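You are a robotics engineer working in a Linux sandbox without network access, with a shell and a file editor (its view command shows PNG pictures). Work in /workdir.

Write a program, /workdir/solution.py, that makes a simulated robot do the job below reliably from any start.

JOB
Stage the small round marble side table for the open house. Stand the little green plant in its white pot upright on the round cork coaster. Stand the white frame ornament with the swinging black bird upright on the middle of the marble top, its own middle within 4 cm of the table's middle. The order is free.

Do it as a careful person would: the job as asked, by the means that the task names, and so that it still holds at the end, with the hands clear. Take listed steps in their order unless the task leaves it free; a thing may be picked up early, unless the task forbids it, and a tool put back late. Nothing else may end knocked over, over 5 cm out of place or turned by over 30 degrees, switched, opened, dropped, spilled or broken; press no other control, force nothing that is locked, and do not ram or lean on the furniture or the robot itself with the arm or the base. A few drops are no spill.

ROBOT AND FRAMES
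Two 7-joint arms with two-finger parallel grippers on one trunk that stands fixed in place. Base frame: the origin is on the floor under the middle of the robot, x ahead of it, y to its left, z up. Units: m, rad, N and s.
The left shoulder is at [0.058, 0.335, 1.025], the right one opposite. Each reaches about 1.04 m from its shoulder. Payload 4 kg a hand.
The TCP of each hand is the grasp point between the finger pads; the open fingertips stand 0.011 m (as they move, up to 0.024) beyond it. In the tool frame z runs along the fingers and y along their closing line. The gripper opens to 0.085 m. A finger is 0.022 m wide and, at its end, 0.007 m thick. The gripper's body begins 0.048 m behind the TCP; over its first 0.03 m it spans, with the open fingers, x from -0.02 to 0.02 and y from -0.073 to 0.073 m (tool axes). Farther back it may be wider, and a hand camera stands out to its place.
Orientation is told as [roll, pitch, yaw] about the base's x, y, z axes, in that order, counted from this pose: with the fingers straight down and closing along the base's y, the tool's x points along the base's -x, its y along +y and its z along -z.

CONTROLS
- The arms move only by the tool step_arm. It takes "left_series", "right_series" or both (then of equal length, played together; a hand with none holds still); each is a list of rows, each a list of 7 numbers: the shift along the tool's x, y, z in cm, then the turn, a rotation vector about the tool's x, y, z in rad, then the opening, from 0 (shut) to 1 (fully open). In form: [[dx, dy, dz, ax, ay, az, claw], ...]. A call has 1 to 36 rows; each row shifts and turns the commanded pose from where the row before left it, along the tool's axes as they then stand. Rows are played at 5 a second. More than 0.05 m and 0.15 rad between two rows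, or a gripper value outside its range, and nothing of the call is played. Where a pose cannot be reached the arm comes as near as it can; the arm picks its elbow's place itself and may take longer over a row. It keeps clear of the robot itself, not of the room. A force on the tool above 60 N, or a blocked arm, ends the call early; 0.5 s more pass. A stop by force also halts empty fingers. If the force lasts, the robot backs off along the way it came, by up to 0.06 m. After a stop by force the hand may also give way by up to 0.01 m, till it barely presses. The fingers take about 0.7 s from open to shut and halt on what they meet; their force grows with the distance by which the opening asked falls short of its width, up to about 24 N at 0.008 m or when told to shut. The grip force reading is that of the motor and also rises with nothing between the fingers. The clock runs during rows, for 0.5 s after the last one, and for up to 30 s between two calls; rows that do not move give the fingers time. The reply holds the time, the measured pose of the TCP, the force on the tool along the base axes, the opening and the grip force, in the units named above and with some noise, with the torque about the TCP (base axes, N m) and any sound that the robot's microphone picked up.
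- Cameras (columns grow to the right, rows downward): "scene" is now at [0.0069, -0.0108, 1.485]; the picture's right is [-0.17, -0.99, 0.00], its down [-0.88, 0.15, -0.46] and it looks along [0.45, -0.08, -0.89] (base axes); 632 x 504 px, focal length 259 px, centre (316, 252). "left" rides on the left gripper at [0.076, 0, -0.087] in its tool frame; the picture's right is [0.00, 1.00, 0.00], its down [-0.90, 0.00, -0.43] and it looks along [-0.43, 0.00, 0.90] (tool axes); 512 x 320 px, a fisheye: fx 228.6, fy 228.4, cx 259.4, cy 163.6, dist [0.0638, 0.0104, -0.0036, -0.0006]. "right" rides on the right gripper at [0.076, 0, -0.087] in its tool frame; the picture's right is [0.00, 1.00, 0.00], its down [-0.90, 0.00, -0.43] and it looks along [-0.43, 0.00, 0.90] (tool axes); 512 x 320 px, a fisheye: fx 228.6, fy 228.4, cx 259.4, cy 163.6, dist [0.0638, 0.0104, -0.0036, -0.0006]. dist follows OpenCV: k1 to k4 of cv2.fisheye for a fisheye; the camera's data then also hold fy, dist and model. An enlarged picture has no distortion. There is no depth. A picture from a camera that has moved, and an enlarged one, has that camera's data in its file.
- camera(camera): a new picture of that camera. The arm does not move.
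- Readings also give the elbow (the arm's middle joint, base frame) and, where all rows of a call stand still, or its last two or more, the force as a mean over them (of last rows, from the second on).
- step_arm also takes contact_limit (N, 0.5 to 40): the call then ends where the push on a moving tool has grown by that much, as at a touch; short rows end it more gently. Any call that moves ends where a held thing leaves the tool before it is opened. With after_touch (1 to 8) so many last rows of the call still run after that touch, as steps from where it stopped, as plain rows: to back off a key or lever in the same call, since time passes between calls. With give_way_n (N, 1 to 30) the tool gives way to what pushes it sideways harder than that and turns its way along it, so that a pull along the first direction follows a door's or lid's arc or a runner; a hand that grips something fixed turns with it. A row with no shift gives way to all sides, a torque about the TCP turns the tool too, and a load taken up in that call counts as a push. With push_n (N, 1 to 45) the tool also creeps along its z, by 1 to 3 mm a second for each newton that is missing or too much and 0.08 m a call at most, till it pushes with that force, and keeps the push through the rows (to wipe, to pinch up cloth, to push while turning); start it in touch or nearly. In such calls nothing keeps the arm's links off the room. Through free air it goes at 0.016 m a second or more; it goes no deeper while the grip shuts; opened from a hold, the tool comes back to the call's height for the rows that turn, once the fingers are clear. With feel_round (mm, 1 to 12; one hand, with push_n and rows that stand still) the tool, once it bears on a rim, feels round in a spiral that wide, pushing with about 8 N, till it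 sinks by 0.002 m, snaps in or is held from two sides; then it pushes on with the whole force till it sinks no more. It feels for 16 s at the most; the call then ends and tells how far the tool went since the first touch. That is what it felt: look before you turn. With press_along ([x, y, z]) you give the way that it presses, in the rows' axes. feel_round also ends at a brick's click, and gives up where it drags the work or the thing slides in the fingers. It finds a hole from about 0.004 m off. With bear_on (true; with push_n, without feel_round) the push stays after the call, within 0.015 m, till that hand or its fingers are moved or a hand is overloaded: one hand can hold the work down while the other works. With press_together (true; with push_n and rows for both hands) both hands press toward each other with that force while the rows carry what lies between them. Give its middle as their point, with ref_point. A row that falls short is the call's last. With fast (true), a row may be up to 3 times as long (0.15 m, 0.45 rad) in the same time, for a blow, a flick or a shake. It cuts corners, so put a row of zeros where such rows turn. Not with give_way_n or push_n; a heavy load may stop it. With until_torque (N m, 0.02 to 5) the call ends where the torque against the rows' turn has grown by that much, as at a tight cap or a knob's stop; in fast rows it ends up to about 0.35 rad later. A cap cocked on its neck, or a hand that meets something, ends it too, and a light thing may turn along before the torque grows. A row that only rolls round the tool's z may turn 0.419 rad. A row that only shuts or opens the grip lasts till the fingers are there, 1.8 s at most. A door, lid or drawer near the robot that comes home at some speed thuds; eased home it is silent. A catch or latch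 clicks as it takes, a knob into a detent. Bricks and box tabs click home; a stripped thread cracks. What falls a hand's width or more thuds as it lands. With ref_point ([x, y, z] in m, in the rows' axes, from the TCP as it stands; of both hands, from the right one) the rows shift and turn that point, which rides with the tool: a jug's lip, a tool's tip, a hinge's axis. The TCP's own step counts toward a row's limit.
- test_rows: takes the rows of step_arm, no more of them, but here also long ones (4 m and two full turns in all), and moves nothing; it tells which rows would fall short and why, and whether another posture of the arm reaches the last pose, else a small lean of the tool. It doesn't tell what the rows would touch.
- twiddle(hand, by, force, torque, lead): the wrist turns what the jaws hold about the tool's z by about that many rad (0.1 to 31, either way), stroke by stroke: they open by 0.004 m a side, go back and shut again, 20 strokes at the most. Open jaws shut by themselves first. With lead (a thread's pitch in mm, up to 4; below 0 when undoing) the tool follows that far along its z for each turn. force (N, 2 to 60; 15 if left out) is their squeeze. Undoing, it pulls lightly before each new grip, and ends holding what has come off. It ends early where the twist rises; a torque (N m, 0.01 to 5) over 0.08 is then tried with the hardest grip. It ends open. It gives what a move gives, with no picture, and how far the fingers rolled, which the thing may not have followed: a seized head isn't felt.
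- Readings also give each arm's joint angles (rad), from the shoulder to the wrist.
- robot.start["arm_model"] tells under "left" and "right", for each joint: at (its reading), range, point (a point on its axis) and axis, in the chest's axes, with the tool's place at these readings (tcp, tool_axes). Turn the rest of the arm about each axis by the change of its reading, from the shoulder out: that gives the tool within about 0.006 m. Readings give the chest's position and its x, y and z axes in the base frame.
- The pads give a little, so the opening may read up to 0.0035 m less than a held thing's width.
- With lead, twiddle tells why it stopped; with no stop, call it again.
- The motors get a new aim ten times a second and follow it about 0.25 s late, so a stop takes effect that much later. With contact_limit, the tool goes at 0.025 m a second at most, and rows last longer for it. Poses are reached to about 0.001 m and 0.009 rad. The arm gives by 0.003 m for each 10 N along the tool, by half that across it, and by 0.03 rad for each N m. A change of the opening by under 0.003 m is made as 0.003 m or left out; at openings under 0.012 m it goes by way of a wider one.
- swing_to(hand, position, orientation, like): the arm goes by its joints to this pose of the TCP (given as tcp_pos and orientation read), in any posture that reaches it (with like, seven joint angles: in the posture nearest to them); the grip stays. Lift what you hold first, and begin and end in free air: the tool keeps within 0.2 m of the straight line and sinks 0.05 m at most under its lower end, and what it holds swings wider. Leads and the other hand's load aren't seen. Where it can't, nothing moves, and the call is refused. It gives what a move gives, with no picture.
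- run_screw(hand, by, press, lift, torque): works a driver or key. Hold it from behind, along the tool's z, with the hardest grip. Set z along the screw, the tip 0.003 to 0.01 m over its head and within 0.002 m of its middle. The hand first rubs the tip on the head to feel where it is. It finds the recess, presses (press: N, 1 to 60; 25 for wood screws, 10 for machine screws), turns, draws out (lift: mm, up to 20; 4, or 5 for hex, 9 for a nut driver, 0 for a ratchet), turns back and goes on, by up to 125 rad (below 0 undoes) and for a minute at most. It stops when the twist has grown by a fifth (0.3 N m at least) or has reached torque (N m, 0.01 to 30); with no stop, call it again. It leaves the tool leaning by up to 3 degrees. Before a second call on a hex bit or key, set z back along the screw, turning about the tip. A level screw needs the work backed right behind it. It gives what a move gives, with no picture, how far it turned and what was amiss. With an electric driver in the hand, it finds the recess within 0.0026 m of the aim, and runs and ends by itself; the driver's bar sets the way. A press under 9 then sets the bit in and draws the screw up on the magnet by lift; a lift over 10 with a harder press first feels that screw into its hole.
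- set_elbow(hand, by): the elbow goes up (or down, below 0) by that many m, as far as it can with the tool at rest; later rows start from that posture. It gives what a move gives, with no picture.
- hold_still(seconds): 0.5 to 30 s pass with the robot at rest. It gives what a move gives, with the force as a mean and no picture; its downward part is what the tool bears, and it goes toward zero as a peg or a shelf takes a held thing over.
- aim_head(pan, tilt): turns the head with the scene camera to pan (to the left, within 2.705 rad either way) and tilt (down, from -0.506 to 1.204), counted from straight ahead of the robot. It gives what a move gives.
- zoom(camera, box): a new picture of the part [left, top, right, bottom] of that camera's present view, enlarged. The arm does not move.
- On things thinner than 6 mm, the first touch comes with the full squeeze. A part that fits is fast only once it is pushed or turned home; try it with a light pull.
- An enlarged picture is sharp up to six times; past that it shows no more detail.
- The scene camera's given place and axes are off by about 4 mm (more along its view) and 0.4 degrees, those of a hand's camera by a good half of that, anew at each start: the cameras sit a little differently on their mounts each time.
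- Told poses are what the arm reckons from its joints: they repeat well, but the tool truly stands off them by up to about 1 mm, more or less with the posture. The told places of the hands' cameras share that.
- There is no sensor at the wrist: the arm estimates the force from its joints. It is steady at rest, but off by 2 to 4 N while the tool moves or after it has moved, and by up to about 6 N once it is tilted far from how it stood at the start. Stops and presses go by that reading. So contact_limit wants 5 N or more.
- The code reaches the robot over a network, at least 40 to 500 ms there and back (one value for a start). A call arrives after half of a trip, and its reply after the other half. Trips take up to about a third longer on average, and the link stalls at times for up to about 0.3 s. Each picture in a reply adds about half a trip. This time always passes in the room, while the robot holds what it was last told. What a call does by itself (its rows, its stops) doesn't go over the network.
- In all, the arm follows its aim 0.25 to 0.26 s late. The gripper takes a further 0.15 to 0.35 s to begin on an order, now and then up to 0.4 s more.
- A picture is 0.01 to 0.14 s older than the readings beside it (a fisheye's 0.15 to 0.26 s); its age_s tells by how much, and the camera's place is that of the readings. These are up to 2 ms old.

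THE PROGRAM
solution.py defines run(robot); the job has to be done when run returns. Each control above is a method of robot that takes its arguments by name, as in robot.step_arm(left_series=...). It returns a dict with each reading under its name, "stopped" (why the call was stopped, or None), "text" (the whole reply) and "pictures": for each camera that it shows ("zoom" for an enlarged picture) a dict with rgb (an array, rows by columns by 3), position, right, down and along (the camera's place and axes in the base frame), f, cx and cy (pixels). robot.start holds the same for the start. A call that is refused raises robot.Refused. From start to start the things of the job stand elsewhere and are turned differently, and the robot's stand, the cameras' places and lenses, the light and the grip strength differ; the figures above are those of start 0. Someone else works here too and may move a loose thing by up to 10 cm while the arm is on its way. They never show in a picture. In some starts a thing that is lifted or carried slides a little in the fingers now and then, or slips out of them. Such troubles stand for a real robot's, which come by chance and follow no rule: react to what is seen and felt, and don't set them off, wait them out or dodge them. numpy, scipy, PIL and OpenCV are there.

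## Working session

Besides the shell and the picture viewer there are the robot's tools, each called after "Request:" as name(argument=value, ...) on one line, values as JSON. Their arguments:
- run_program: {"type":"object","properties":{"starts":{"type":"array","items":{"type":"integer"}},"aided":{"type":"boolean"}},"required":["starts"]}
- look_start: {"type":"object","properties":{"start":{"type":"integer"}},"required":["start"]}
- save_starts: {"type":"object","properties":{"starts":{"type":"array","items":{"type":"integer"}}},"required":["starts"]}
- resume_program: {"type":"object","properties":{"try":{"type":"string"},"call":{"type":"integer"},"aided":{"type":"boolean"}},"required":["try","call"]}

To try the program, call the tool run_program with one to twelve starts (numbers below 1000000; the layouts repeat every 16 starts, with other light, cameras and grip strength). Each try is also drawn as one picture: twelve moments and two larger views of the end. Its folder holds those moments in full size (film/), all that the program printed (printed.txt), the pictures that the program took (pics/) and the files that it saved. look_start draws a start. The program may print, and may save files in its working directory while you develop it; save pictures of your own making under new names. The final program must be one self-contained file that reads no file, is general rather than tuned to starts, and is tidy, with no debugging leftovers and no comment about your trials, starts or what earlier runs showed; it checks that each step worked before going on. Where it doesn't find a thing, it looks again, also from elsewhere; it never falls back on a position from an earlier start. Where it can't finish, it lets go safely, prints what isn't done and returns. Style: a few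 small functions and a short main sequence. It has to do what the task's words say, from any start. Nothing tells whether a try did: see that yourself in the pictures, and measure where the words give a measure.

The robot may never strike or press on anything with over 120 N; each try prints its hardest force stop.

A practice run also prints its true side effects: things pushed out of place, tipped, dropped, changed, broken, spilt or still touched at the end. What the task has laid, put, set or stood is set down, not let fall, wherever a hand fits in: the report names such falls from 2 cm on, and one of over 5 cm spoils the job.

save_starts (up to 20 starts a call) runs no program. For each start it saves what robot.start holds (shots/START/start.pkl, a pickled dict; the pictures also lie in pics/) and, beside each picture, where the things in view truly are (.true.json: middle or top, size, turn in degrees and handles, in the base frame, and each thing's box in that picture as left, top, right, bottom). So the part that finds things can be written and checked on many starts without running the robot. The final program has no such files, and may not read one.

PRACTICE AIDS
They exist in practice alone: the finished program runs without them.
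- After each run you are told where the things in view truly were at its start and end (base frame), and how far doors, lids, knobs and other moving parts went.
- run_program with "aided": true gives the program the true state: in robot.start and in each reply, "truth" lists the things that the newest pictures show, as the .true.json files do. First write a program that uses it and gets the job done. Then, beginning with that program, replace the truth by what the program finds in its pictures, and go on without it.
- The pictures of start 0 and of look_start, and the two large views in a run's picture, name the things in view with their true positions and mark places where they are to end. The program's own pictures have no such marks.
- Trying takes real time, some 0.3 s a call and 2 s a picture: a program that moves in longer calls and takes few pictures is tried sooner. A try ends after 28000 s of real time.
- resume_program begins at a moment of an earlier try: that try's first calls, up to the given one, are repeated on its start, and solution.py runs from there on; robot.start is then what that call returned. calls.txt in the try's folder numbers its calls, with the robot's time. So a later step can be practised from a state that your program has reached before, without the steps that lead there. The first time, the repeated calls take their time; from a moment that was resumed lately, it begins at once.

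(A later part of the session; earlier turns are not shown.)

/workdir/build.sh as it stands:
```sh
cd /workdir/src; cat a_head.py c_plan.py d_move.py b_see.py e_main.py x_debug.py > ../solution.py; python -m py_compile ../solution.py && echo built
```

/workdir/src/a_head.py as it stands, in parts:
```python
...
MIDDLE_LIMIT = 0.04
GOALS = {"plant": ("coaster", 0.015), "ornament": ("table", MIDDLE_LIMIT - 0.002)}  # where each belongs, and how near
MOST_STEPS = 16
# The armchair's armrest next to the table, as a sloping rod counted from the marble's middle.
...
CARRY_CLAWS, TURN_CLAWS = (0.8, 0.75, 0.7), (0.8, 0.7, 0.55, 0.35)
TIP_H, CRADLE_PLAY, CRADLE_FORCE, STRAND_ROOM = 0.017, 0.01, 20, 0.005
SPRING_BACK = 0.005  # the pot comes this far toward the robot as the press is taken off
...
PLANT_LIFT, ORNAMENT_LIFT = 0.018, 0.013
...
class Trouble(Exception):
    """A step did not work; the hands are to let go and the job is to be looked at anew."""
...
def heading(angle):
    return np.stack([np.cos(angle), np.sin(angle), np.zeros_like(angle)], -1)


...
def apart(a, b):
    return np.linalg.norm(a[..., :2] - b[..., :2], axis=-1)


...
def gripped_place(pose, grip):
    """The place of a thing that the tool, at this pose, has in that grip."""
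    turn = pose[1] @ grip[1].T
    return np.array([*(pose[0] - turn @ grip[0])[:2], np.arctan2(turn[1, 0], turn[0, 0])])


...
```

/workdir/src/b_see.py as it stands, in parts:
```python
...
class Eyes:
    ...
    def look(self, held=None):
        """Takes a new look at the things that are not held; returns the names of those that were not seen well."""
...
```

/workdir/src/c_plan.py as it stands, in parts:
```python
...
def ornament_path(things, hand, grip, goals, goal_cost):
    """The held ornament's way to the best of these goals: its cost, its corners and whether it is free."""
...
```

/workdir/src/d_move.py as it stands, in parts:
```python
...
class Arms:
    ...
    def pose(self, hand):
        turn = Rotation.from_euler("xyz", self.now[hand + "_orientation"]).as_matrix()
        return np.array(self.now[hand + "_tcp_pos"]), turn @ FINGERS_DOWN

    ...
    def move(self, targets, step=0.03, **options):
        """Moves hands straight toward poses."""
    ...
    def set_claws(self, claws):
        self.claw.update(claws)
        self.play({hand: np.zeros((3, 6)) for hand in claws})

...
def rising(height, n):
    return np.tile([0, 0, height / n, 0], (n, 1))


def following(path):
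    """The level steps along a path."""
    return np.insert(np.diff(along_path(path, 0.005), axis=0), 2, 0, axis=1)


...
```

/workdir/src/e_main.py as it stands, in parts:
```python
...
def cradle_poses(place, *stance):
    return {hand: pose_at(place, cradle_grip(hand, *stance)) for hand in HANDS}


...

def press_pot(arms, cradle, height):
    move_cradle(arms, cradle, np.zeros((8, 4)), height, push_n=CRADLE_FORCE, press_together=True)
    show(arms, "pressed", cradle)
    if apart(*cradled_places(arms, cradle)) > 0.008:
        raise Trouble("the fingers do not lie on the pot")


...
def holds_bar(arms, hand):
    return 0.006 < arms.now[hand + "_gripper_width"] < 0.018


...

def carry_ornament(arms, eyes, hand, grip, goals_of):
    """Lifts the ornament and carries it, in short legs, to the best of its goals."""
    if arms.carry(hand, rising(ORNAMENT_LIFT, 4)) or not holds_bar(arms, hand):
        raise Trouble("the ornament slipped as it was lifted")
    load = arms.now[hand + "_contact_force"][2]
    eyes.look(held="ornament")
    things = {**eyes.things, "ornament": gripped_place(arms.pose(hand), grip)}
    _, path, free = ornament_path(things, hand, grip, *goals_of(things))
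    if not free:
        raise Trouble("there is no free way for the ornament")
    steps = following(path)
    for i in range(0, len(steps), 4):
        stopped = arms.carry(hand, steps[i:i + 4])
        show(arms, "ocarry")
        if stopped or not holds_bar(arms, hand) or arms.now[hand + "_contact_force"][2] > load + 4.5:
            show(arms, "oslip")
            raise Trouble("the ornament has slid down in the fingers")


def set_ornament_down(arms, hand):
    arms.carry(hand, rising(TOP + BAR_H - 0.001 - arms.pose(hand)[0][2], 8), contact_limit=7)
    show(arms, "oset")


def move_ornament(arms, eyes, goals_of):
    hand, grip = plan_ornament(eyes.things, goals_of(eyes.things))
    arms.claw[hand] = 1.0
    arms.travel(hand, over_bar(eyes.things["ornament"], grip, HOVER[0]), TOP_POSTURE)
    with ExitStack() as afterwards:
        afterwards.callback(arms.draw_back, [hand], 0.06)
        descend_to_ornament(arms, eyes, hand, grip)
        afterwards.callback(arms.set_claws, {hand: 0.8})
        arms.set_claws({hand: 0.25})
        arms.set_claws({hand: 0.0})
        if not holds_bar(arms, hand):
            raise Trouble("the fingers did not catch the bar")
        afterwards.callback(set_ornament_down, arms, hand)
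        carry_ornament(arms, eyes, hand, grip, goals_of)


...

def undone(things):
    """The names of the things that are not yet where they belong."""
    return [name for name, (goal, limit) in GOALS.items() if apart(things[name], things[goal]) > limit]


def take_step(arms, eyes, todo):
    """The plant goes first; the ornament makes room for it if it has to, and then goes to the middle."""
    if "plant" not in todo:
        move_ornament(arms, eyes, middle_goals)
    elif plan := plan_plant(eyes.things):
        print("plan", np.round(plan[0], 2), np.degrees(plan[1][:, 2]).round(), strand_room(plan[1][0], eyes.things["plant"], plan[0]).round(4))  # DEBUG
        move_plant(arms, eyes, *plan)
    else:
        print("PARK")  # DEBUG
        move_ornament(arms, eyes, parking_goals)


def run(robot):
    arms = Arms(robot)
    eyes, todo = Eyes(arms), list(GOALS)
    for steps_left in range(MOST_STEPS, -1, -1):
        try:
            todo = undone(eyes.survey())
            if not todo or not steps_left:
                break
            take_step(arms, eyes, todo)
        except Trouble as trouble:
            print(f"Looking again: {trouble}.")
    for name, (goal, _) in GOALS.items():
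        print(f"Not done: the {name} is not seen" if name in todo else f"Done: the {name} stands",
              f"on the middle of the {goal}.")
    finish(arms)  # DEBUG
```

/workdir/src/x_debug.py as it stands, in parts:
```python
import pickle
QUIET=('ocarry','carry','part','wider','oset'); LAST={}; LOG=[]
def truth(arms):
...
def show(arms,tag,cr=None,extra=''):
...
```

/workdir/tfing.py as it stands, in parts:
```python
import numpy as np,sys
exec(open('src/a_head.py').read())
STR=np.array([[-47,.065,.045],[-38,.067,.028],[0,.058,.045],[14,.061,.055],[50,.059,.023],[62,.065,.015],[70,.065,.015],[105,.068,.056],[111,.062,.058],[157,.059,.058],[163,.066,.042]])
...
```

```bash
cd /workdir; python - <<'E'
p='src/e_main.py'; s=open(p).read()
old=s[s.index("def carry_ornament("):s.index("def set_ornament_down")]
new='''def carry_ornament(arms, eyes, hand, grip, goals_of):
    """Lifts the ornament and carries it to the best of its goals, feeling for its weight after each short leg."""
    unloaded = arms.now[hand + "_contact_force"][2]
    show(arms, "ogrip")

    def carry(steps):
        stopped = arms.carry(hand, steps)
        show(arms, "ocarry")
        if stopped or not holds_bar(arms, hand) or arms.now[hand + "_contact_force"][2] > unloaded - 2:
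            show(arms, "oslip")
            raise Trouble("the ornament has slid down in the fingers")

    carry(rising(ORNAMENT_LIFT, 4))
    eyes.look(held="ornament")
    things = {**eyes.things, "ornament": gripped_place(arms.pose(hand), grip)}
    _, path, free = ornament_path(things, hand, grip, *goals_of(things))
    if not free:
        raise Trouble("there is no free way for the ornament")
    steps = following(path)
    for i in range(0, len(steps), 4):
        carry(steps[i:i + 4])


'''
s=s.replace(old,new)
s=s.replace('''        arms.set_claws({hand: 0.25})
''','''        show(arms, "oopen")
        arms.set_claws({hand: 0.25})
''')
old=s[s.index("def undone("):s.index("def take_step")]
new='''def undone(things):
    """The names of the things that are not yet where they belong; a coaster near the middle keeps the ornament off it."""
    limits = {"plant": 0.013,
              "ornament": np.clip(0.132 - apart(things["coaster"], things["table"]), 0.022, MIDDLE_LIMIT - 0.002)}
    return [name for name, goal in GOALS.items() if apart(things[name], things[goal]) > limits[name]]


'''
s=s.replace(old,new)
s=s.replace("for name, (goal, _) in GOALS.items():","for name, goal in GOALS.items():")
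open(p,'w').write(s)
p='src/a_head.py'; s=open(p).read()
s=s.replace('''GOALS = {"plant": ("coaster", 0.015), "ornament": ("table", MIDDLE_LIMIT - 0.002)}  # where each belongs, and how near
''','''GOALS = {"plant": "coaster", "ornament": "table"}
''')
open(p,'w').write(s)
p='src/x_debug.py'; s=open(p).read()
s=s.replace("QUIET=('ocarry',","QUIET=('oopen','ogrip','ocarry',")
open(p,'w').write(s)
E
sh build.sh
```

```text
built
```

Request:
run_program(starts=[109,111,9,115,116,119,112,131,127,133], aided=true)

```text
start 109: the program ran to its end; ended at 208 s after 106 calls; force stops 0; side effects: none; picture: runs/033_start109/film.png
truly, at the start (base frame, m): potted succulent middle [0.704, 0.062, 0.605], turned -172.0 degrees; coaster top [0.619, -0.095, 0.536], turned -45.0 degrees; swing ornament middle [0.767, -0.116, 0.659], turned -137.0 degrees; marble side table top [0.753, -0.034, 0.53], turned -45.0 degrees; bird swing middle [0.766, -0.115, 0.634], turned to -1.9 degrees (shut -70.0, open 70.0); coaster middle [0.619, -0.095, 0.533], turned -45.0 degrees
truly, at the end (base frame, m): potted succulent middle [0.624, -0.1, 0.611], turned -173.0 degrees; swing ornament middle [0.758, -0.03, 0.659], turned -104.0 degrees; marble side table top [0.753, -0.034, 0.53], turned -45.0 degrees; bird swing middle [0.758, -0.031, 0.634], turned to -1.6 degrees (shut -70.0, open 70.0); coaster middle [0.618, -0.095, 0.533], turned -45.0 degrees
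truly, parts that move: bird swing turns from -70 (shut) to 70 (open) degrees: -1.9 at the start, -2.2 to -1.4 on the way, -1.6 at the end
plan [1.36 0.7  0.8 ] [-8. -8. -8.] 0.0061
pressed 81s g1 d0,-0 z0 t0 y-172 F20,21 w0.75,0.85 f18,21 e91,163  
set 129s g1 d-0,1 z6 t1 y-172 F20,21 w0.75,0.85 f17,20 e9,-1  
backed 136s g89 d10,-1 z6 t0 y-173 F0,0 w0.80,0.90 f1,2 e3,-1  
Done: the plant stands on the middle of the coaster.
Done: the ornament stands on the middle of the table.
END plant 4 ornament 6

start 111: the program ran to its end; ended at 384 s after 237 calls; force stops 0; side effects: none; picture: runs/033_start111/film.png
truly, at the start (base frame, m): potted succulent middle [0.591, 0.044, 0.605], turned -149.0 degrees; coaster top [0.48, -0.107, 0.536], turned 118.0 degrees; swing ornament middle [0.684, -0.065, 0.659], turned 45.0 degrees; marble side table top [0.585, 0.002, 0.53], turned -45.0 degrees; bird swing middle [0.685, -0.066, 0.634], turned to -1.9 degrees (shut -70.0, open 70.0); coaster middle [0.48, -0.107, 0.533], turned 118.0 degrees; marble side table middle [0.585, 0.002, 0.265], turned -45.0 degrees
truly, at the end (base frame, m): potted succulent middle [0.479, -0.118, 0.611], turned -171.0 degrees; swing ornament middle [0.584, 0.004, 0.659], turned 96.0 degrees; marble side table top [0.585, 0.002, 0.53], turned -45.0 degrees; bird swing middle [0.584, 0.004, 0.634], turned to -1.3 degrees (shut -70.0, open 70.0); coaster middle [0.48, -0.107, 0.533], turned 118.0 degrees
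truly, parts that move: bird swing turns from -70 (shut) to 70 (open) degrees: -1.9 at the start, -1.9 to -0.3 on the way, -1.3 at the end
plan [1.15 0.8  0.35] [-20. -42.] 0.0069
pressed 62s g2 d-0,-1 z0 t0 y-149 F18,5 w0.85,0.37 f21,19 e114,155  
set 67s g3 d1,-1 z0 t0 y-170 F16,4 w0.83,0.38 f22,14 e110,161  
backed 74s g91 d14,-18 z0 t0 y-171 F0,0 w1.00,0.36 f1,4 e109,158  
plan [1.36 0.8  0.75] [-16. -15. -13.] 0.009
pressed 129s g2 d-0,-0 z0 t0 y-172 F19,19 w0.83,0.79 f21,19 e117,163  
STOP 151s g2 d-0,1 z15 t2 y-173 F25,7 w0.88,0.74 f3,1 e45,59  row 9 (right hand): the held thing left the 
STOP 154s g2 d2,5 z4 t6 y-173 F16,1 w0.84,0.77 f3,1 e48,61  row 6 (right hand): the held thing left the 
backed 158s g105 d14,1 z4 t5 y-174 F0,0 w0.80,0.76 f1,3 e51,58  
Looking again: the hands lost their hold on the pot.
plan [1.36 0.8  0.75] [-22. -19. -16.] 0.0091
pressed 202s g2 d3,3 z3 t4 y179 F19,21 w0.85,0.79 f20,20 e66,65  
set 224s g2 d2,4 z9 t5 y-172 F20,20 w0.85,0.79 f21,19 e7,1  
backed 232s g101 d8,-1 z6 t0 y-171 F0,0 w0.90,0.96 f2,3 e-4,-7  
oslip 269s tcp-bar [-2. -1. 14.] z0 t0 bird-1.6 w10.0 f[1.5, -1.5, -0.5] off118  
Looking again: the ornament has slid down in the fingers.
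oslip 312s tcp-bar [-2. -0. 15.] z0 t1 bird-1.5 w10.4 f[1.3, -0.8, 2.9] off116  
Looking again: the ornament has slid down in the fingers.
Done: the plant stands on the middle of the coaster.
Done: the ornament stands on the middle of the table.
END plant 8 ornament 2

start 9: the program ran to its end; ended at 274 s after 143 calls; force stops 0; side effects: none; picture: runs/033_start9/film.png
truly, at the start (base frame, m): potted succulent middle [0.501, 0.158, 0.605], turned 44.0 degrees; coaster top [0.479, -0.049, 0.536], turned 42.0 degrees; swing ornament middle [0.622, 0.082, 0.659], turned 64.0 degrees; marble side table top [0.579, 0.069, 0.53], turned -45.0 degrees; bird swing middle [0.623, 0.082, 0.634], turned to -1.9 degrees (shut -70.0, open 70.0); coaster middle [0.479, -0.049, 0.533], turned 42.0 degrees
truly, at the end (base frame, m): potted succulent middle [0.48, -0.048, 0.611], turned 30.0 degrees; swing ornament middle [0.581, 0.068, 0.659], turned 96.0 degrees; marble side table top [0.579, 0.069, 0.53], turned -45.0 degrees; bird swing middle [0.581, 0.069, 0.634], turned to -1.4 degrees (shut -70.0, open 70.0); coaster middle [0.478, -0.049, 0.533], turned 42.0 degrees
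truly, parts that move: bird swing turns from -70 (shut) to 70 (open) degrees: -1.9 at the start, -1.9 to -0.6 on the way, -1.4 at the end
plan [1.36 0.8  0.7 ] [ 0. -8. -9.] 0.0096
pressed 74s g1 d1,-0 z0 t0 y44 F19,17 w0.82,0.72 f20,20 e35,206  
STOP 84s g2 d-0,-4 z15 t5 y38 F20,1 w0.85,0.71 f6,5 e17,165  row 9 (right hand): the held thing left the 
set 86s g1 d-1,0 z1 t1 y38 F17,2 w0.84,0.71 f8,5 e17,169  
backed 91s g103 d10,0 z0 t0 y36 F0,0 w0.80,0.71 f2,3 e18,167  
Looking again: the hands lost their hold on the pot.
plan [1.36 0.8  0.8 ] [ -4.  -8. -10.] 0.0091
pressed 144s g1 d1,-0 z0 t0 y38 F18,18 w0.82,0.82 f22,19 e24,167  
set 188s g2 d1,-0 z6 t0 y32 F21,21 w0.82,0.83 f22,18 e9,-5  
backed 197s g104 d12,2 z6 t0 y30 F0,0 w0.90,0.91 f2,4 e6,-2  
Done: the plant stands on the middle of the coaster.
Done: the ornament stands on the middle of the table.
END plant 6 ornament 2

start 115: the program ran to its end; ended at 254 s after 142 calls; force stops 0; side effects: none; picture: runs/033_start115/film.png
truly, at the start (base frame, m): potted succulent middle [0.718, 0.231, 0.605], turned 155.0 degrees; coaster top [0.659, 0.061, 0.536], turned -45.0 degrees; swing ornament middle [0.878, 0.137, 0.659], turned 36.0 degrees; marble side table top [0.754, 0.172, 0.53], turned -45.0 degrees; coaster middle [0.659, 0.061, 0.533], turned -45.0 degrees; bird swing middle [0.879, 0.137, 0.634], turned to -1.9 degrees (shut -70.0, open 70.0)
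truly, at the end (base frame, m): potted succulent middle [0.667, 0.055, 0.611], turned 162.0 degrees; swing ornament middle [0.758, 0.168, 0.659], turned -1.0 degrees; marble side table top [0.754, 0.172, 0.53], turned -45.0 degrees; bird swing middle [0.759, 0.166, 0.634], turned to -2.5 degrees (shut -70.0, open 70.0); coaster middle [0.659, 0.061, 0.533], turned -45.0 degrees
truly, parts that move: bird swing turns from -70 (shut) to 70 (open) degrees: -1.9 at the start, -2.5 to 0.5 on the way, -2.5 at the end
plan [1.15 0.7  0.8 ] [-12.  -8. -12.] 0.0042
pressed 75s g2 d1,-0 z0 t0 y153 F16,18 w0.72,0.83 f18,22 e67,182  
STOP 84s g4 d-5,3 z13 t9 y164 F1,27 w0.69,0.92 f2,7 e52,142  row 9 (left hand): the held thing left the t
set 87s g3 d1,0 z0 t0 y161 F3,18 w0.70,0.84 f6,12 e62,144  
backed 92s g93 d18,-1 z0 t0 y163 F0,0 w0.69,0.80 f1,5 e61,144  
Looking again: the hands lost their hold on the pot.
plan [1.15 0.75 0.75] [-8. -8. -8.] 0.0045
pressed 142s g2 d0,-1 z0 t0 y163 F20,17 w0.79,0.78 f17,22 e67,147  
set 174s g2 d-0,2 z7 t1 y162 F19,16 w0.78,0.78 f20,22 e4,2  
backed 182s g93 d21,-5 z6 t0 y162 F0,0 w0.85,0.75 f2,6 e7,-1  
Done: the plant stands on the middle of the coaster.
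Done: the ornament stands on the middle of the table.
END plant 8 ornament 6

start 116: the program ran to its end; ended at 383 s after 205 calls; force stops 0; side effects: none; picture: runs/033_start116/film.png
truly, at the start (base frame, m): potted succulent middle [0.737, 0.05, 0.605], turned 48.0 degrees; coaster top [0.636, -0.075, 0.536], turned -32.0 degrees; swing ornament middle [0.805, -0.081, 0.659], turned -143.0 degrees; marble side table top [0.681, -0.033, 0.53], turned -45.0 degrees; bird swing middle [0.804, -0.081, 0.634], turned to -1.9 degrees (shut -70.0, open 70.0); coaster middle [0.636, -0.075, 0.533], turned -32.0 degrees; marble side table middle [0.681, -0.033, 0.265], turned -45.0 degrees
truly, at the end (base frame, m): potted succulent middle [0.636, -0.079, 0.611], turned 56.0 degrees; swing ornament middle [0.7, -0.01, 0.659], turned -56.0 degrees; marble side table top [0.681, -0.033, 0.53], turned -45.0 degrees; bird swing middle [0.7, -0.011, 0.634], turned to -1.6 degrees (shut -70.0, open 70.0); coaster middle [0.636, -0.075, 0.533], turned -32.0 degrees
truly, parts that move: bird swing turns from -70 (shut) to 70 (open) degrees: -1.9 at the start, -2.1 to -0.1 on the way, -1.6 at the end
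plan [1.15 0.7  0.8 ] [-14.  -8. -14.] 0.0053
pressed 67s g2 d0,-0 z0 t0 y47 F22,22 w0.74,0.85 f19,18 e119,125  
STOP 84s g4 d-9,3 z11 t14 y57 F2,21 w0.72,0.96 f4,1 e52,97  row 8 (left hand): the held thing left the t
set 86s g3 d-0,0 z1 t3 y53 F2,19 w0.71,0.89 f4,4 e65,98  
backed 92s g84 d24,1 z0 t0 y51 F0,0 w0.70,0.90 f4,1 e69,101  
Looking again: the hands lost their hold on the pot.
plan [1.15 0.7  0.8 ] [-12. -12. -12.] 0.0054
pressed 148s g2 d2,0 z0 t0 y55 F7,9 w0.74,0.86 f17,19 e79,101  
set 150s g2 d1,-0 z0 t0 y55 F8,10 w0.74,0.86 f18,20 e79,101  
backed 157s g78 d25,-3 z0 t0 y52 F0,0 w0.90,1.00 f4,1 e71,99  
Looking again: the hold on the pot is not firm.
plan [1.15 0.8  0.7 ] [-12. -14. -12.] 0.0056
pressed 210s g1 d1,-0 z0 t0 y55 F22,21 w0.86,0.74 f19,20 e81,99  
set 243s g2 d0,1 z6 t1 y54 F22,21 w0.84,0.71 f23,24 e8,-1  
backed 249s g83 d19,-6 z6 t0 y56 F0,0 w0.90,0.80 f5,2 e5,-5  
oslip 294s tcp-bar [-8. -1. 16.] z0 t1 bird-0.1 w10.4 f[-1.1, 0.3, 3.1] off137  
Looking again: the ornament has slid down in the fingers.
Done: the plant stands on the middle of the coaster.
Done: the ornament stands on the middle of the table.
END plant 7 ornament 30

start 119: the program ran to its end; ended at 217 s after 146 calls; force stops 0; side effects: none; picture: runs/033_start119/film.png
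truly, at the start (base frame, m): potted succulent middle [0.597, 0.111, 0.605], turned -16.0 degrees; coaster top [0.523, -0.072, 0.536], turned -17.0 degrees; swing ornament middle [0.728, -0.014, 0.659], turned -127.0 degrees; marble side table top [0.605, 0.043, 0.53], turned -45.0 degrees; coaster middle [0.523, -0.072, 0.533], turned -17.0 degrees; bird swing middle [0.727, -0.014, 0.634], turned to -1.9 degrees (shut -70.0, open 70.0); marble side table middle [0.605, 0.043, 0.265], turned -45.0 degrees
truly, at the end (base frame, m): potted succulent middle [0.521, -0.063, 0.611], turned 15.0 degrees; swing ornament middle [0.606, 0.048, 0.659], turned -71.0 degrees; marble side table top [0.605, 0.043, 0.53], turned -45.0 degrees; bird swing middle [0.607, 0.048, 0.634], turned to -1.1 degrees (shut -70.0, open 70.0); coaster middle [0.523, -0.072, 0.533], turned -16.0 degrees
truly, parts that move: bird swing turns from -70 (shut) to 70 (open) degrees: -1.9 at the start, -3.5 to -1.1 on the way, -1.1 at the end
plan [1.15 0.35 0.8 ] [-20.  12.] 0.0109
pressed 58s g4 d3,-2 z0 t0 y-7 F3,12 w0.38,0.86 f17,17 e79,177  
set 63s g2 d1,0 z0 t1 y26 F5,19 w0.34,0.87 f20,21 e88,176  
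backed 72s g87 d22,9 z0 t0 y23 F0,0 w0.35,1.00 f4,3 e83,177  
plan [1.36 0.8  0.8 ] [-16. -16. -16.] 0.009
pressed 114s g1 d0,-0 z0 t0 y21 F20,20 w0.84,0.83 f18,22 e88,182  
set 148s g2 d1,1 z6 t1 y21 F20,20 w0.84,0.83 f20,21 e6,2  
backed 156s g99 d9,-5 z6 t0 y15 F0,0 w1.00,0.90 f4,3 e1,5  
Done: the plant stands on the middle of the coaster.
Done: the ornament stands on the middle of the table.
END plant 5 ornament 5

start 112: the program ran to its end; ended at 759 s after 470 calls; force stops 0; side effects: none; picture: runs/033_start112/film.png
truly, at the start (base frame, m): potted succulent middle [0.486, 0.114, 0.605], turned -45.0 degrees; coaster top [0.527, -0.054, 0.536], turned 35.0 degrees; swing ornament middle [0.637, 0.065, 0.659], turned 46.0 degrees; marble side table top [0.569, -0.006, 0.53], turned -45.0 degrees; bird swing middle [0.638, 0.064, 0.634], turned to -1.9 degrees (shut -70.0, open 70.0); coaster middle [0.527, -0.054, 0.533], turned 35.0 degrees; marble side table middle [0.569, -0.006, 0.265], turned -45.0 degrees
truly, at the end (base frame, m): potted succulent middle [0.552, -0.068, 0.611], turned -46.0 degrees; swing ornament middle [0.585, 0.011, 0.659], turned -22.0 degrees; marble side table top [0.569, -0.006, 0.53], turned -45.0 degrees; bird swing middle [0.585, 0.01, 0.634], turned to -1.8 degrees (shut -70.0, open 70.0); coaster middle [0.542, -0.074, 0.533], turned 31.0 degrees
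truly, parts that move: bird swing turns from -70 (shut) to 70 (open) degrees: -1.9 at the start, -1.9 to -0.5 on the way, -1.8 at the end
 is not firm.
plan [1.15 0.7  0.8 ] [ 2.  4. 14.] 0.0104
pressed 291s g3 d4,4 z3 t5 y-53 F7,7 w0.72,0.83 f20,19 e-42,79  
set 292s g4 d4,4 z3 t5 y-53 F7,8 w0.72,0.83 f21,19 e-42,79  
backed 299s g95 d23,5 z3 t4 y-55 F0,0 w0.80,0.90 f2,3 e-47,79  
Looking again: the hold on the pot is not firm.
plan [1.15 0.7  0.8 ] [ 2.  4. 14.] 0.0086
pressed 343s g6 d7,3 z1 t2 y-53 F6,8 w0.72,0.83 f21,18 e-42,84  
set 345s g5 d7,2 z1 t2 y-53 F7,7 w0.72,0.83 f21,18 e-42,83  
backed 351s g96 d26,2 z0 t0 y-56 F0,0 w0.80,0.91 f2,2 e-48,82  
Looking again: the hold on the pot is not firm.
plan [1.15 0.7  0.8 ] [ 2.  4. 14.] 0.0104
pressed 397s g2 d3,0 z0 t0 y-56 F7,8 w0.72,0.83 f19,18 e-46,82  
set 399s g2 d2,0 z0 t0 y-56 F7,8 w0.72,0.83 f20,19 e-46,82  
backed 404s g86 d21,2 z0 t0 y-56 F0,0 w0.70,0.91 f1,2 e-51,80  
Looking again: the hold on the pot is not firm.
plan [1.15 0.7  0.8 ] [ 2.  4. 14.] 0.0104
pressed 451s g3 d3,0 z0 t0 y-57 F6,8 w0.72,0.83 f19,20 e-50,80  
set 453s g3 d3,0 z0 t0 y-57 F6,8 w0.72,0.83 f19,20 e-50,80  
backed 458s g88 d22,2 z0 t0 y-57 F0,0 w0.70,0.91 f2,2 e-54,79  
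Looking again: the hold on the pot is not firm.
plan [1.15 0.7  0.8 ] [ 2.  4. 14.] 0.0104
pressed 505s g2 d2,0 z0 t0 y-56 F7,8 w0.72,0.83 f20,19 e-53,78  
set 507s g2 d2,0 z0 t0 y-56 F8,8 w0.72,0.83 f20,19 e-53,78  
backed 512s g91 d23,1 z0 t0 y-58 F0,0 w0.79,0.90 f1,2 e-57,78  
Looking again: the hold on the pot is not firm.
plan [1.15 0.7  0.8 ] [ 2.  4. 11.] 0.0104
pressed 559s g3 d3,-0 z0 t0 y-58 F7,8 w0.72,0.83 f20,18 e-56,76  
set 560s g3 d3,-0 z0 t0 y-58 F6,9 w0.72,0.83 f20,18 e-56,76  
backed 566s g88 d21,3 z0 t0 y-57 F0,0 w0.70,0.90 f2,2 e-60,75  
Looking again: the hold on the pot is not firm.
plan [1.15 0.7  0.8 ] [ 2.  4. 11.] 0.0104
pressed 613s g3 d3,1 z0 t0 y-58 F7,8 w0.72,0.83 f20,18 e-60,74  
set 615s g2 d2,1 z0 t0 y-58 F7,8 w0.72,0.83 f21,18 e-60,74  
backed 620s g91 d23,2 z0 t0 y-59 F0,0 w0.81,0.90 f1,2 e-63,75  
Looking again: the hold on the pot is not firm.
plan [1.15 0.8  0.7 ] [ 2.  4. 11.] 0.0111
pressed 666s g1 d-0,-0 z0 t0 y-59 F19,20 w0.84,0.72 f20,21 e-61,76  
STOP 686s g3 d1,-1 z16 t1 y-46 F5,3 w0.78,0.68 f5,5 e9,1  row 7 (left hand): the held thing left the t
set 687s g2 d-0,0 z6 t0 y-46 F5,2 w0.78,0.68 f5,5 e8,2  
backed 690s g86 d17,4 z6 t0 y-46 F0,0 w0.80,0.70 f1,3 e8,2  
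Looking again: the hands lost their hold on the pot.
Done: the plant stands on the middle of the coaster.
Done: the ornament stands on the middle of the table.
END plant 8 ornament 23

start 131: the program ran to its end; ended at 254 s after 144 calls; force stops 0; side effects: none; picture: runs/033_start131/film.png
truly, at the start (base frame, m): potted succulent middle [0.718, 0.231, 0.605], turned 155.0 degrees; coaster top [0.659, 0.061, 0.536], turned -45.0 degrees; swing ornament middle [0.878, 0.138, 0.659], turned 36.0 degrees; marble side table top [0.754, 0.172, 0.53], turned -45.0 degrees; coaster middle [0.659, 0.061, 0.533], turned -45.0 degrees
truly, at the end (base frame, m): potted succulent middle [0.663, 0.057, 0.611], turned 163.0 degrees; swing ornament middle [0.76, 0.175, 0.659], turned 0.0 degrees; marble side table top [0.754, 0.172, 0.53], turned -45.0 degrees; bird swing middle [0.76, 0.175, 0.634], turned to -1.6 degrees (shut -70.0, open 70.0); coaster middle [0.66, 0.061, 0.533], turned -45.0 degrees
truly, parts that move: bird swing turns from -70 (shut) to 70 (open) degrees: -1.9 at the start, -1.9 to -0.9 on the way, -1.6 at the end
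plan [1.15 0.7  0.8 ] [-12.  -8. -12.] 0.0042
pressed 75s g2 d-0,-1 z0 t1 y155 F20,18 w0.72,0.83 f18,19 e65,182  
STOP 108s g3 d-2,3 z13 t4 y159 F3,2 w0.69,0.69 f7,5 e14,28  row 1 (right hand): the held thing left the 
set 110s g3 d1,1 z6 t0 y163 F2,2 w0.70,0.80 f3,3 e13,23  
backed 113s g86 d18,-3 z6 t0 y163 F0,0 w0.70,0.80 f0,1 e12,22  
Looking again: the hands lost their hold on the pot.
plan [1.15 0.75 0.75] [-8. -8. -8.] 0.0045
pressed 164s g1 d0,-0 z6 t0 y164 F17,16 w0.77,0.77 f18,19 e21,26  
set 177s g2 d-0,0 z6 t0 y164 F17,17 w0.77,0.77 f21,19 e2,2  
backed 182s g91 d18,-2 z6 t0 y163 F0,0 w0.75,0.75 f0,2 e2,1  
Done: the plant stands on the middle of the coaster.
Done: the ornament stands on the middle of the table.
END plant 2 ornament 7

start 127: the program ran to its end; ended at 245 s after 157 calls; force stops 0; side effects: none; picture: runs/033_start127/film.png
truly, at the start (base frame, m): potted succulent middle [0.591, 0.044, 0.605], turned -149.0 degrees; coaster top [0.48, -0.107, 0.536], turned 118.0 degrees; swing ornament middle [0.684, -0.065, 0.659], turned 45.0 degrees; marble side table top [0.585, 0.002, 0.53], turned -45.0 degrees; bird swing middle [0.685, -0.066, 0.634], turned to -1.9 degrees (shut -70.0, open 70.0); coaster middle [0.48, -0.107, 0.533], turned 118.0 degrees; marble side table middle [0.585, 0.002, 0.265], turned -45.0 degrees
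truly, at the end (base frame, m): potted succulent middle [0.484, -0.102, 0.611], turned -162.0 degrees; swing ornament middle [0.587, 0.008, 0.659], turned 92.0 degrees; marble side table top [0.585, 0.002, 0.53], turned -45.0 degrees; bird swing middle [0.586, 0.008, 0.634], turned to -1.3 degrees (shut -70.0, open 70.0); coaster middle [0.48, -0.106, 0.533], turned 118.0 degrees
truly, parts that move: bird swing turns from -70 (shut) to 70 (open) degrees: -1.9 at the start, -2.2 to -0.4 on the way, -1.3 at the end
plan [1.15 0.8  0.35] [-20. -42.] 0.0069
Looking again: the things have been moved.
plan [1.36 0.8  0.75] [ 6.  0. -6.] 0.0092
pressed 91s g1 d0,0 z0 t0 y-150 F22,22 w0.84,0.80 f18,21 e27,191  
set 127s g2 d-0,1 z6 t0 y-161 F17,24 w0.82,0.89 f15,17 e7,1  
backed 133s g92 d9,-0 z6 t0 y-162 F0,0 w0.90,0.85 f4,3 e1,7  
oslip 178s tcp-bar [-3.  1. 15.] z0 t1 bird-0.4 w10.1 f[0.5, 0.5, 1.5] off73  
Looking again: the ornament has slid down in the fingers.
Done: the plant stands on the middle of the coaster.
Done: the ornament stands on the middle of the table.
END plant 8 ornament 6

start 133: the program ran to its end; ended at 262 s after 145 calls; force stops 0; side effects: none; picture: runs/033_start133/film.png
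truly, at the start (base frame, m): potted succulent middle [0.665, 0.242, 0.605], turned 128.0 degrees; coaster top [0.567, 0.102, 0.536], turned 68.0 degrees; swing ornament middle [0.782, 0.143, 0.659], turned 41.0 degrees; marble side table top [0.654, 0.142, 0.53], turned -45.0 degrees; coaster middle [0.567, 0.102, 0.533], turned 68.0 degrees; bird swing middle [0.783, 0.142, 0.634], turned to -1.9 degrees (shut -70.0, open 70.0)
truly, at the end (base frame, m): potted succulent middle [0.56, 0.099, 0.611], turned 119.0 degrees; swing ornament middle [0.665, 0.15, 0.659], turned 113.0 degrees; marble side table top [0.654, 0.142, 0.53], turned -45.0 degrees; bird swing middle [0.665, 0.15, 0.634], turned to -1.5 degrees (shut -70.0, open 70.0); coaster middle [0.566, 0.102, 0.533], turned 68.0 degrees
truly, parts that move: bird swing turns from -70 (shut) to 70 (open) degrees: -1.9 at the start, -1.9 to -1 on the way, -1.5 at the end
plan [1.26 0.8  0.7 ] [-6. -8. -6.] 0.0052
pressed 70s g2 d0,0 z0 t0 y128 F20,6 w0.83,0.72 f18,21 e108,147  
set 73s g3 d0,0 z0 t0 y128 F20,7 w0.83,0.73 f19,20 e109,147  
backed 81s g92 d15,1 z0 t0 y116 F0,0 w0.90,0.91 f3,3 e101,141  
Looking again: the hold on the pot is not firm.
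plan [1.26 0.8  0.7 ] [-14.  -8. -14.] 0.0042
pressed 135s g2 d-0,-1 z1 t1 y117 F18,18 w0.84,0.73 f19,21 e106,142  
set 174s g2 d-0,1 z7 t1 y121 F18,18 w0.84,0.73 f21,22 e5,-1  
backed 184s g94 d13,-5 z6 t0 y119 F0,0 w1.00,0.80 f3,4 e-3,1  
Done: the plant stands on the middle of the coaster.
Done: the ornament stands on the middle of the table.
END plant 3 ornament 14
```

```bash
cd /workdir; head -32 runs/033_start112/printed.txt | cut -c1-170; head -30 runs/033_start112/detail.txt | cut -c1-150; for d in runs/033*/; do echo -n "${d:5:-1} "; grep -E "^o(open|grip|carry)" $d/detail.txt | sed -E 's/^o(o|g|c).* z(-?[0-9]+) t.*f\[.*, (-?[0-9.]+)\].*/\1\2:\3/' | tr '\n' ' ' | sed 's/c1[1-4]://g'; echo; done
```

```text
plan [1.26 0.8  0.8 ] [ 6. 16. 12.] 0.0101
Looking again: the things have been moved.
plan [1.26 0.8  0.8 ] [-2. 16. 13.] 0.0108
pressed 81s g2 d0,-1 z0 t0 y-54 F19,18 w0.82,0.83 f21,20 e-56,93  
STOP 88s g3 d-6,2 z9 t9 y-60 F13,4 w0.84,0.78 f9,6 e-55,61  row 8 (right hand): the held thing left the 
STOP 90s g3 d-3,3 z4 t5 y-58 F1,1 w0.76,0.78 f4,3 e-48,60  row 6 (left hand): the held thing left the t
backed 93s g94 d12,3 z3 t5 y-58 F0,0 w0.80,0.81 f1,2 e-48,60  
Looking again: the hands lost their hold on the pot.
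plan [1.15 0.7  0.8 ] [ 2.  4. 14.] 0.0104
pressed 136s g7 d9,5 z3 t5 y-55 F6,8 w0.72,0.83 f20,21 e-42,67  
set 138s g7 d8,5 z3 t5 y-55 F7,8 w0.72,0.83 f19,19 e-42,67  
backed 144s g93 d28,7 z3 t5 y-54 F0,0 w0.70,0.90 f2,1 e-46,65  
Looking again: the hold on the pot is not firm.
plan [1.15 0.7  0.8 ] [ 2.  4. 14.] 0.0086
pressed 188s g4 d3,5 z3 t5 y-55 F7,8 w0.72,0.83 f21,18 e-44,71  
set 190s g4 d3,5 z3 t5 y-54 F7,9 w0.72,0.83 f22,18 e-44,71  
backed 196s g88 d22,7 z3 t5 y-54 F0,0 w0.70,0.90 f2,2 e-48,69  
Looking again: the hold on the pot is not firm.
plan [1.15 0.7  0.8 ] [ 2.  4. 14.] 0.0086
pressed 238s g6 d5,5 z3 t5 y-53 F7,8 w0.72,0.83 f21,19 e-44,75  
set 240s g6 d5,4 z3 t5 y-53 F8,9 w0.72,0.83 f22,20 e-44,74  
backed 246s g95 d27,7 z3 t5 y-55 F0,0 w0.80,0.90 f1,2 e-45,75  
Looking again: the hold on the pot is not firm.
plan [1.15 0.7  0.8 ] [ 2.  4. 14.] 0.0104
pressed 291s g3 d4,4 z3 t5 y-53 F7,7 w0.72,0.83 f20,19 e-42,79  
set 292s g4 d4,4 z3 t5 y-53 F7,8 w0.72,0.83 f21,19 e-42,79  
backed 299s g95 d23,5 z3 t4 y-55 F0,0 w0.80,0.90 f2,3 e-47,79  
Looking again: the hold on the pot is not firm.
plan [1.15 0.7  0.8 ] [ 2.  4. 14.] 0.0086
pressed 343s g6 d7,3 z1 t2 y-53 F6,8 w0.72,0.83 f21,18 e-42,84  
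set 345s g5 d7,2 z1 t2 y-53 F7,7 w0.72,0.83 f21,18 e-42,83  
backed 351s g96 d26,2 z0 t0 y-56 F0,0 w0.80,0.91 f2,2 e-48,82  
find_table 0 14s  t(-2,-2)
look 1 16s - c(-2,-2) p(-3,-5,45) o(-5,-3,-0)
look 2 22s - c(-1,-1) p(-3,-2,0) o(-5,-2,-1)
look 3 29s - c(0,-1) p(-1,-2,0) o(-5,-3,-0)
look 4 34s -c c(0,-1) p(-7,-2,9) o(-4,-5,2)
look 5 42s - c(-2,-2) p(-4,-4,9) o(-5,-3,-0)
look 6 48s - c(0,-1) p(-4,0,0) o(-6,-3,-0)
look 7 54s -c c(0,-1) p(-3,-3,0) o(-7,-4,-0)
look 8 61s -c c(0,-1) p(-4,-4,0) o(-5,-3,-0)
look 9 67s - c(-1,1) p(-2,-5,0) o(-1,-5,2)
look 10 73s -p c(-1,-1) p(-2,-5,0) o(1,-5,1)
pressed 81s g2 d0,-1 z0 t0 y-54 F19,18 w0.82,0.83 f21,20 e-56,93  
look 11 82s -co c(-1,-1) o(1,-5,1)
carry 82s g2 d1,-1 z16 t0 y-54 F19,19 w0.82,0.83 f18,17 e-56,93 h17 
STOP 88s g3 d-6,2 z9 t9 y-60 F13,4 w0.84,0.78 f9,6 e-55,61  row 8 (right hand): the held thing left the 
STOP 90s g3 d-3,3 z4 t5 y-58 F1,1 w0.76,0.78 f4,3 e-48,60  row 6 (left hand): the held thing left the t
part 91s g21 d-2,3 z3 t5 y-58 F0,0 w0.80,0.81 f2,2 e-48,60  
backed 93s g94 d12,3 z3 t5 y-58 F0,0 w0.80,0.81 f1,2 e-48,60  
look 12 98s - c(-2,-1) p(-4,-1,4) o(-5,-3,-0)
look 13 104s -c c(-2,-1) p(-4,5,1) o(-5,-3,-0)
look 14 110s -c c(-2,-1) p(-4,5,1) o(-5,-3,-0)
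look 15 116s -c c(-2,-1) p(-3,3,1) o(-5,-3,-0)
look 16 123s -co c(-2,-1) p(-10,2,1) o(-5,-3,-0)
look 17 129s -cp c(-2,-1) p(-10,2,1) o(-2,-6,2)
pressed 136s g7 d9,5 z3 t5 y-55 F6,8 w0.72,0.83 f20,21 e-42,67  
set 138s g7 d8,5 z3 t5 y-55 F7,8 w0.72,0.83 f19,19 e-42,67  
part 139s g7 d8,6 z3 t5 y-56 F2,4 w0.70,0.82 f8,7 e-45,67  
wider 141s g12 d10,7 z3 t5 y-55 F2,2 w0.70,0.91 f7,6 e-46,66  
part 142s g21 d12,8 z3 t5 y-54 F0,0 w0.70,0.90 f1,3 e-46,66  
backed 144s g93 d28,7 z3 t5 y-54 F0,0 w0.70,0.90 f2,1 e-46,65  
033_start109 o0:1.3 g0:1.7 -6.4 -4.9 -5.6 -4.8 c9:-4.2 c5:-4.0 c4:-4.8 
033_start111 o0:1.1 g0:0.9 c0:-0.5 o0:0.8 g0:0.7 c0:2.9 o0:0.9 g0:0.0 -4.8 -4.6 -4.0 -2.8 -5.2 -4.6 -4.4 -5.1 -3.3 
033_start112 o0:0.6 g0:0.9 -4.5 -4.9 -2.9 -3.5 -4.6 -3.5 -4.5 -5.0 -4.2 -5.0 
033_start115 o0:0.0 g0:1.7 -4.8 c10:-4.5 c10:-5.4 -5.1 c10:-5.8 -4.6 -6.9 -6.8 -5.9 
033_start116 o0:0.6 g0:1.5 c0:3.1 o0:1.1 g0:1.4 -3.3 -3.6 -4.1 -3.5 -3.4 -3.7 -2.8 -2.1 -2.8 -3.3 -3.4 -3.6 
033_start119 o0:1.1 g0:0.6 -4.8 -5.4 -2.6 -5.0 -3.2 -4.7 -5.2 -4.8 -4.0 -3.7 
033_start127 o0:1.4 g0:0.4 -5.7 -3.1 -4.2 c0:1.5 o0:0.5 g0:0.8 -5.6 -4.6 -3.7 -3.5 -4.9 -5.3 
033_start131 o0:1.7 g0:2.1 -5.9 -4.9 -4.1 -4.7 -4.3 -3.9 -4.2 -5.2 -3.8 
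033_start133 o0:-2.2 g0:-1.8 -7.9 -6.1 -7.8 -6.4 -5.5 -7.4 -8.2 -7.8 -4.9 -5.7 
033_start9 o0:1.9 g0:2.3 -3.8 -3.8 -2.7 -3.3 -2.6 
```

```bash
cd /workdir; python - <<'E'
p='src/e_main.py'; s=open(p).read()
s=s.replace('''def press_pot(arms, cradle, height):
''','''def press_pot(arms, cradle, place, height):
    """Nudges the pot with the two near fingers, so that the far ones cannot pinch it alone, and presses."""
    arms.move(cradle_poses(place + NUDGE * heading(place[2]), cradle, 0, height, CRADLE_PLAY / 2), step=0.003)
    show(arms, "nudged", cradle)
''')
s=s.replace("press_pot(arms, cradle, height)","press_pot(arms, cradle, place, height)")
s=s.replace("unloaded - 2:","unloaded - 2.3:")
open(p,'w').write(s)
p='src/a_head.py'; s=open(p).read()
s=s.replace("TIP_H, CRADLE_PLAY, CRADLE_FORCE, STRAND_ROOM = 0.017, 0.01, 20, 0.005","TIP_H, CRADLE_PLAY, NUDGE, CRADLE_FORCE, STRAND_ROOM = 0.017, 0.01, 0.008, 20, 0.005")
open(p,'w').write(s)
E
sh build.sh
```

```text
built
```

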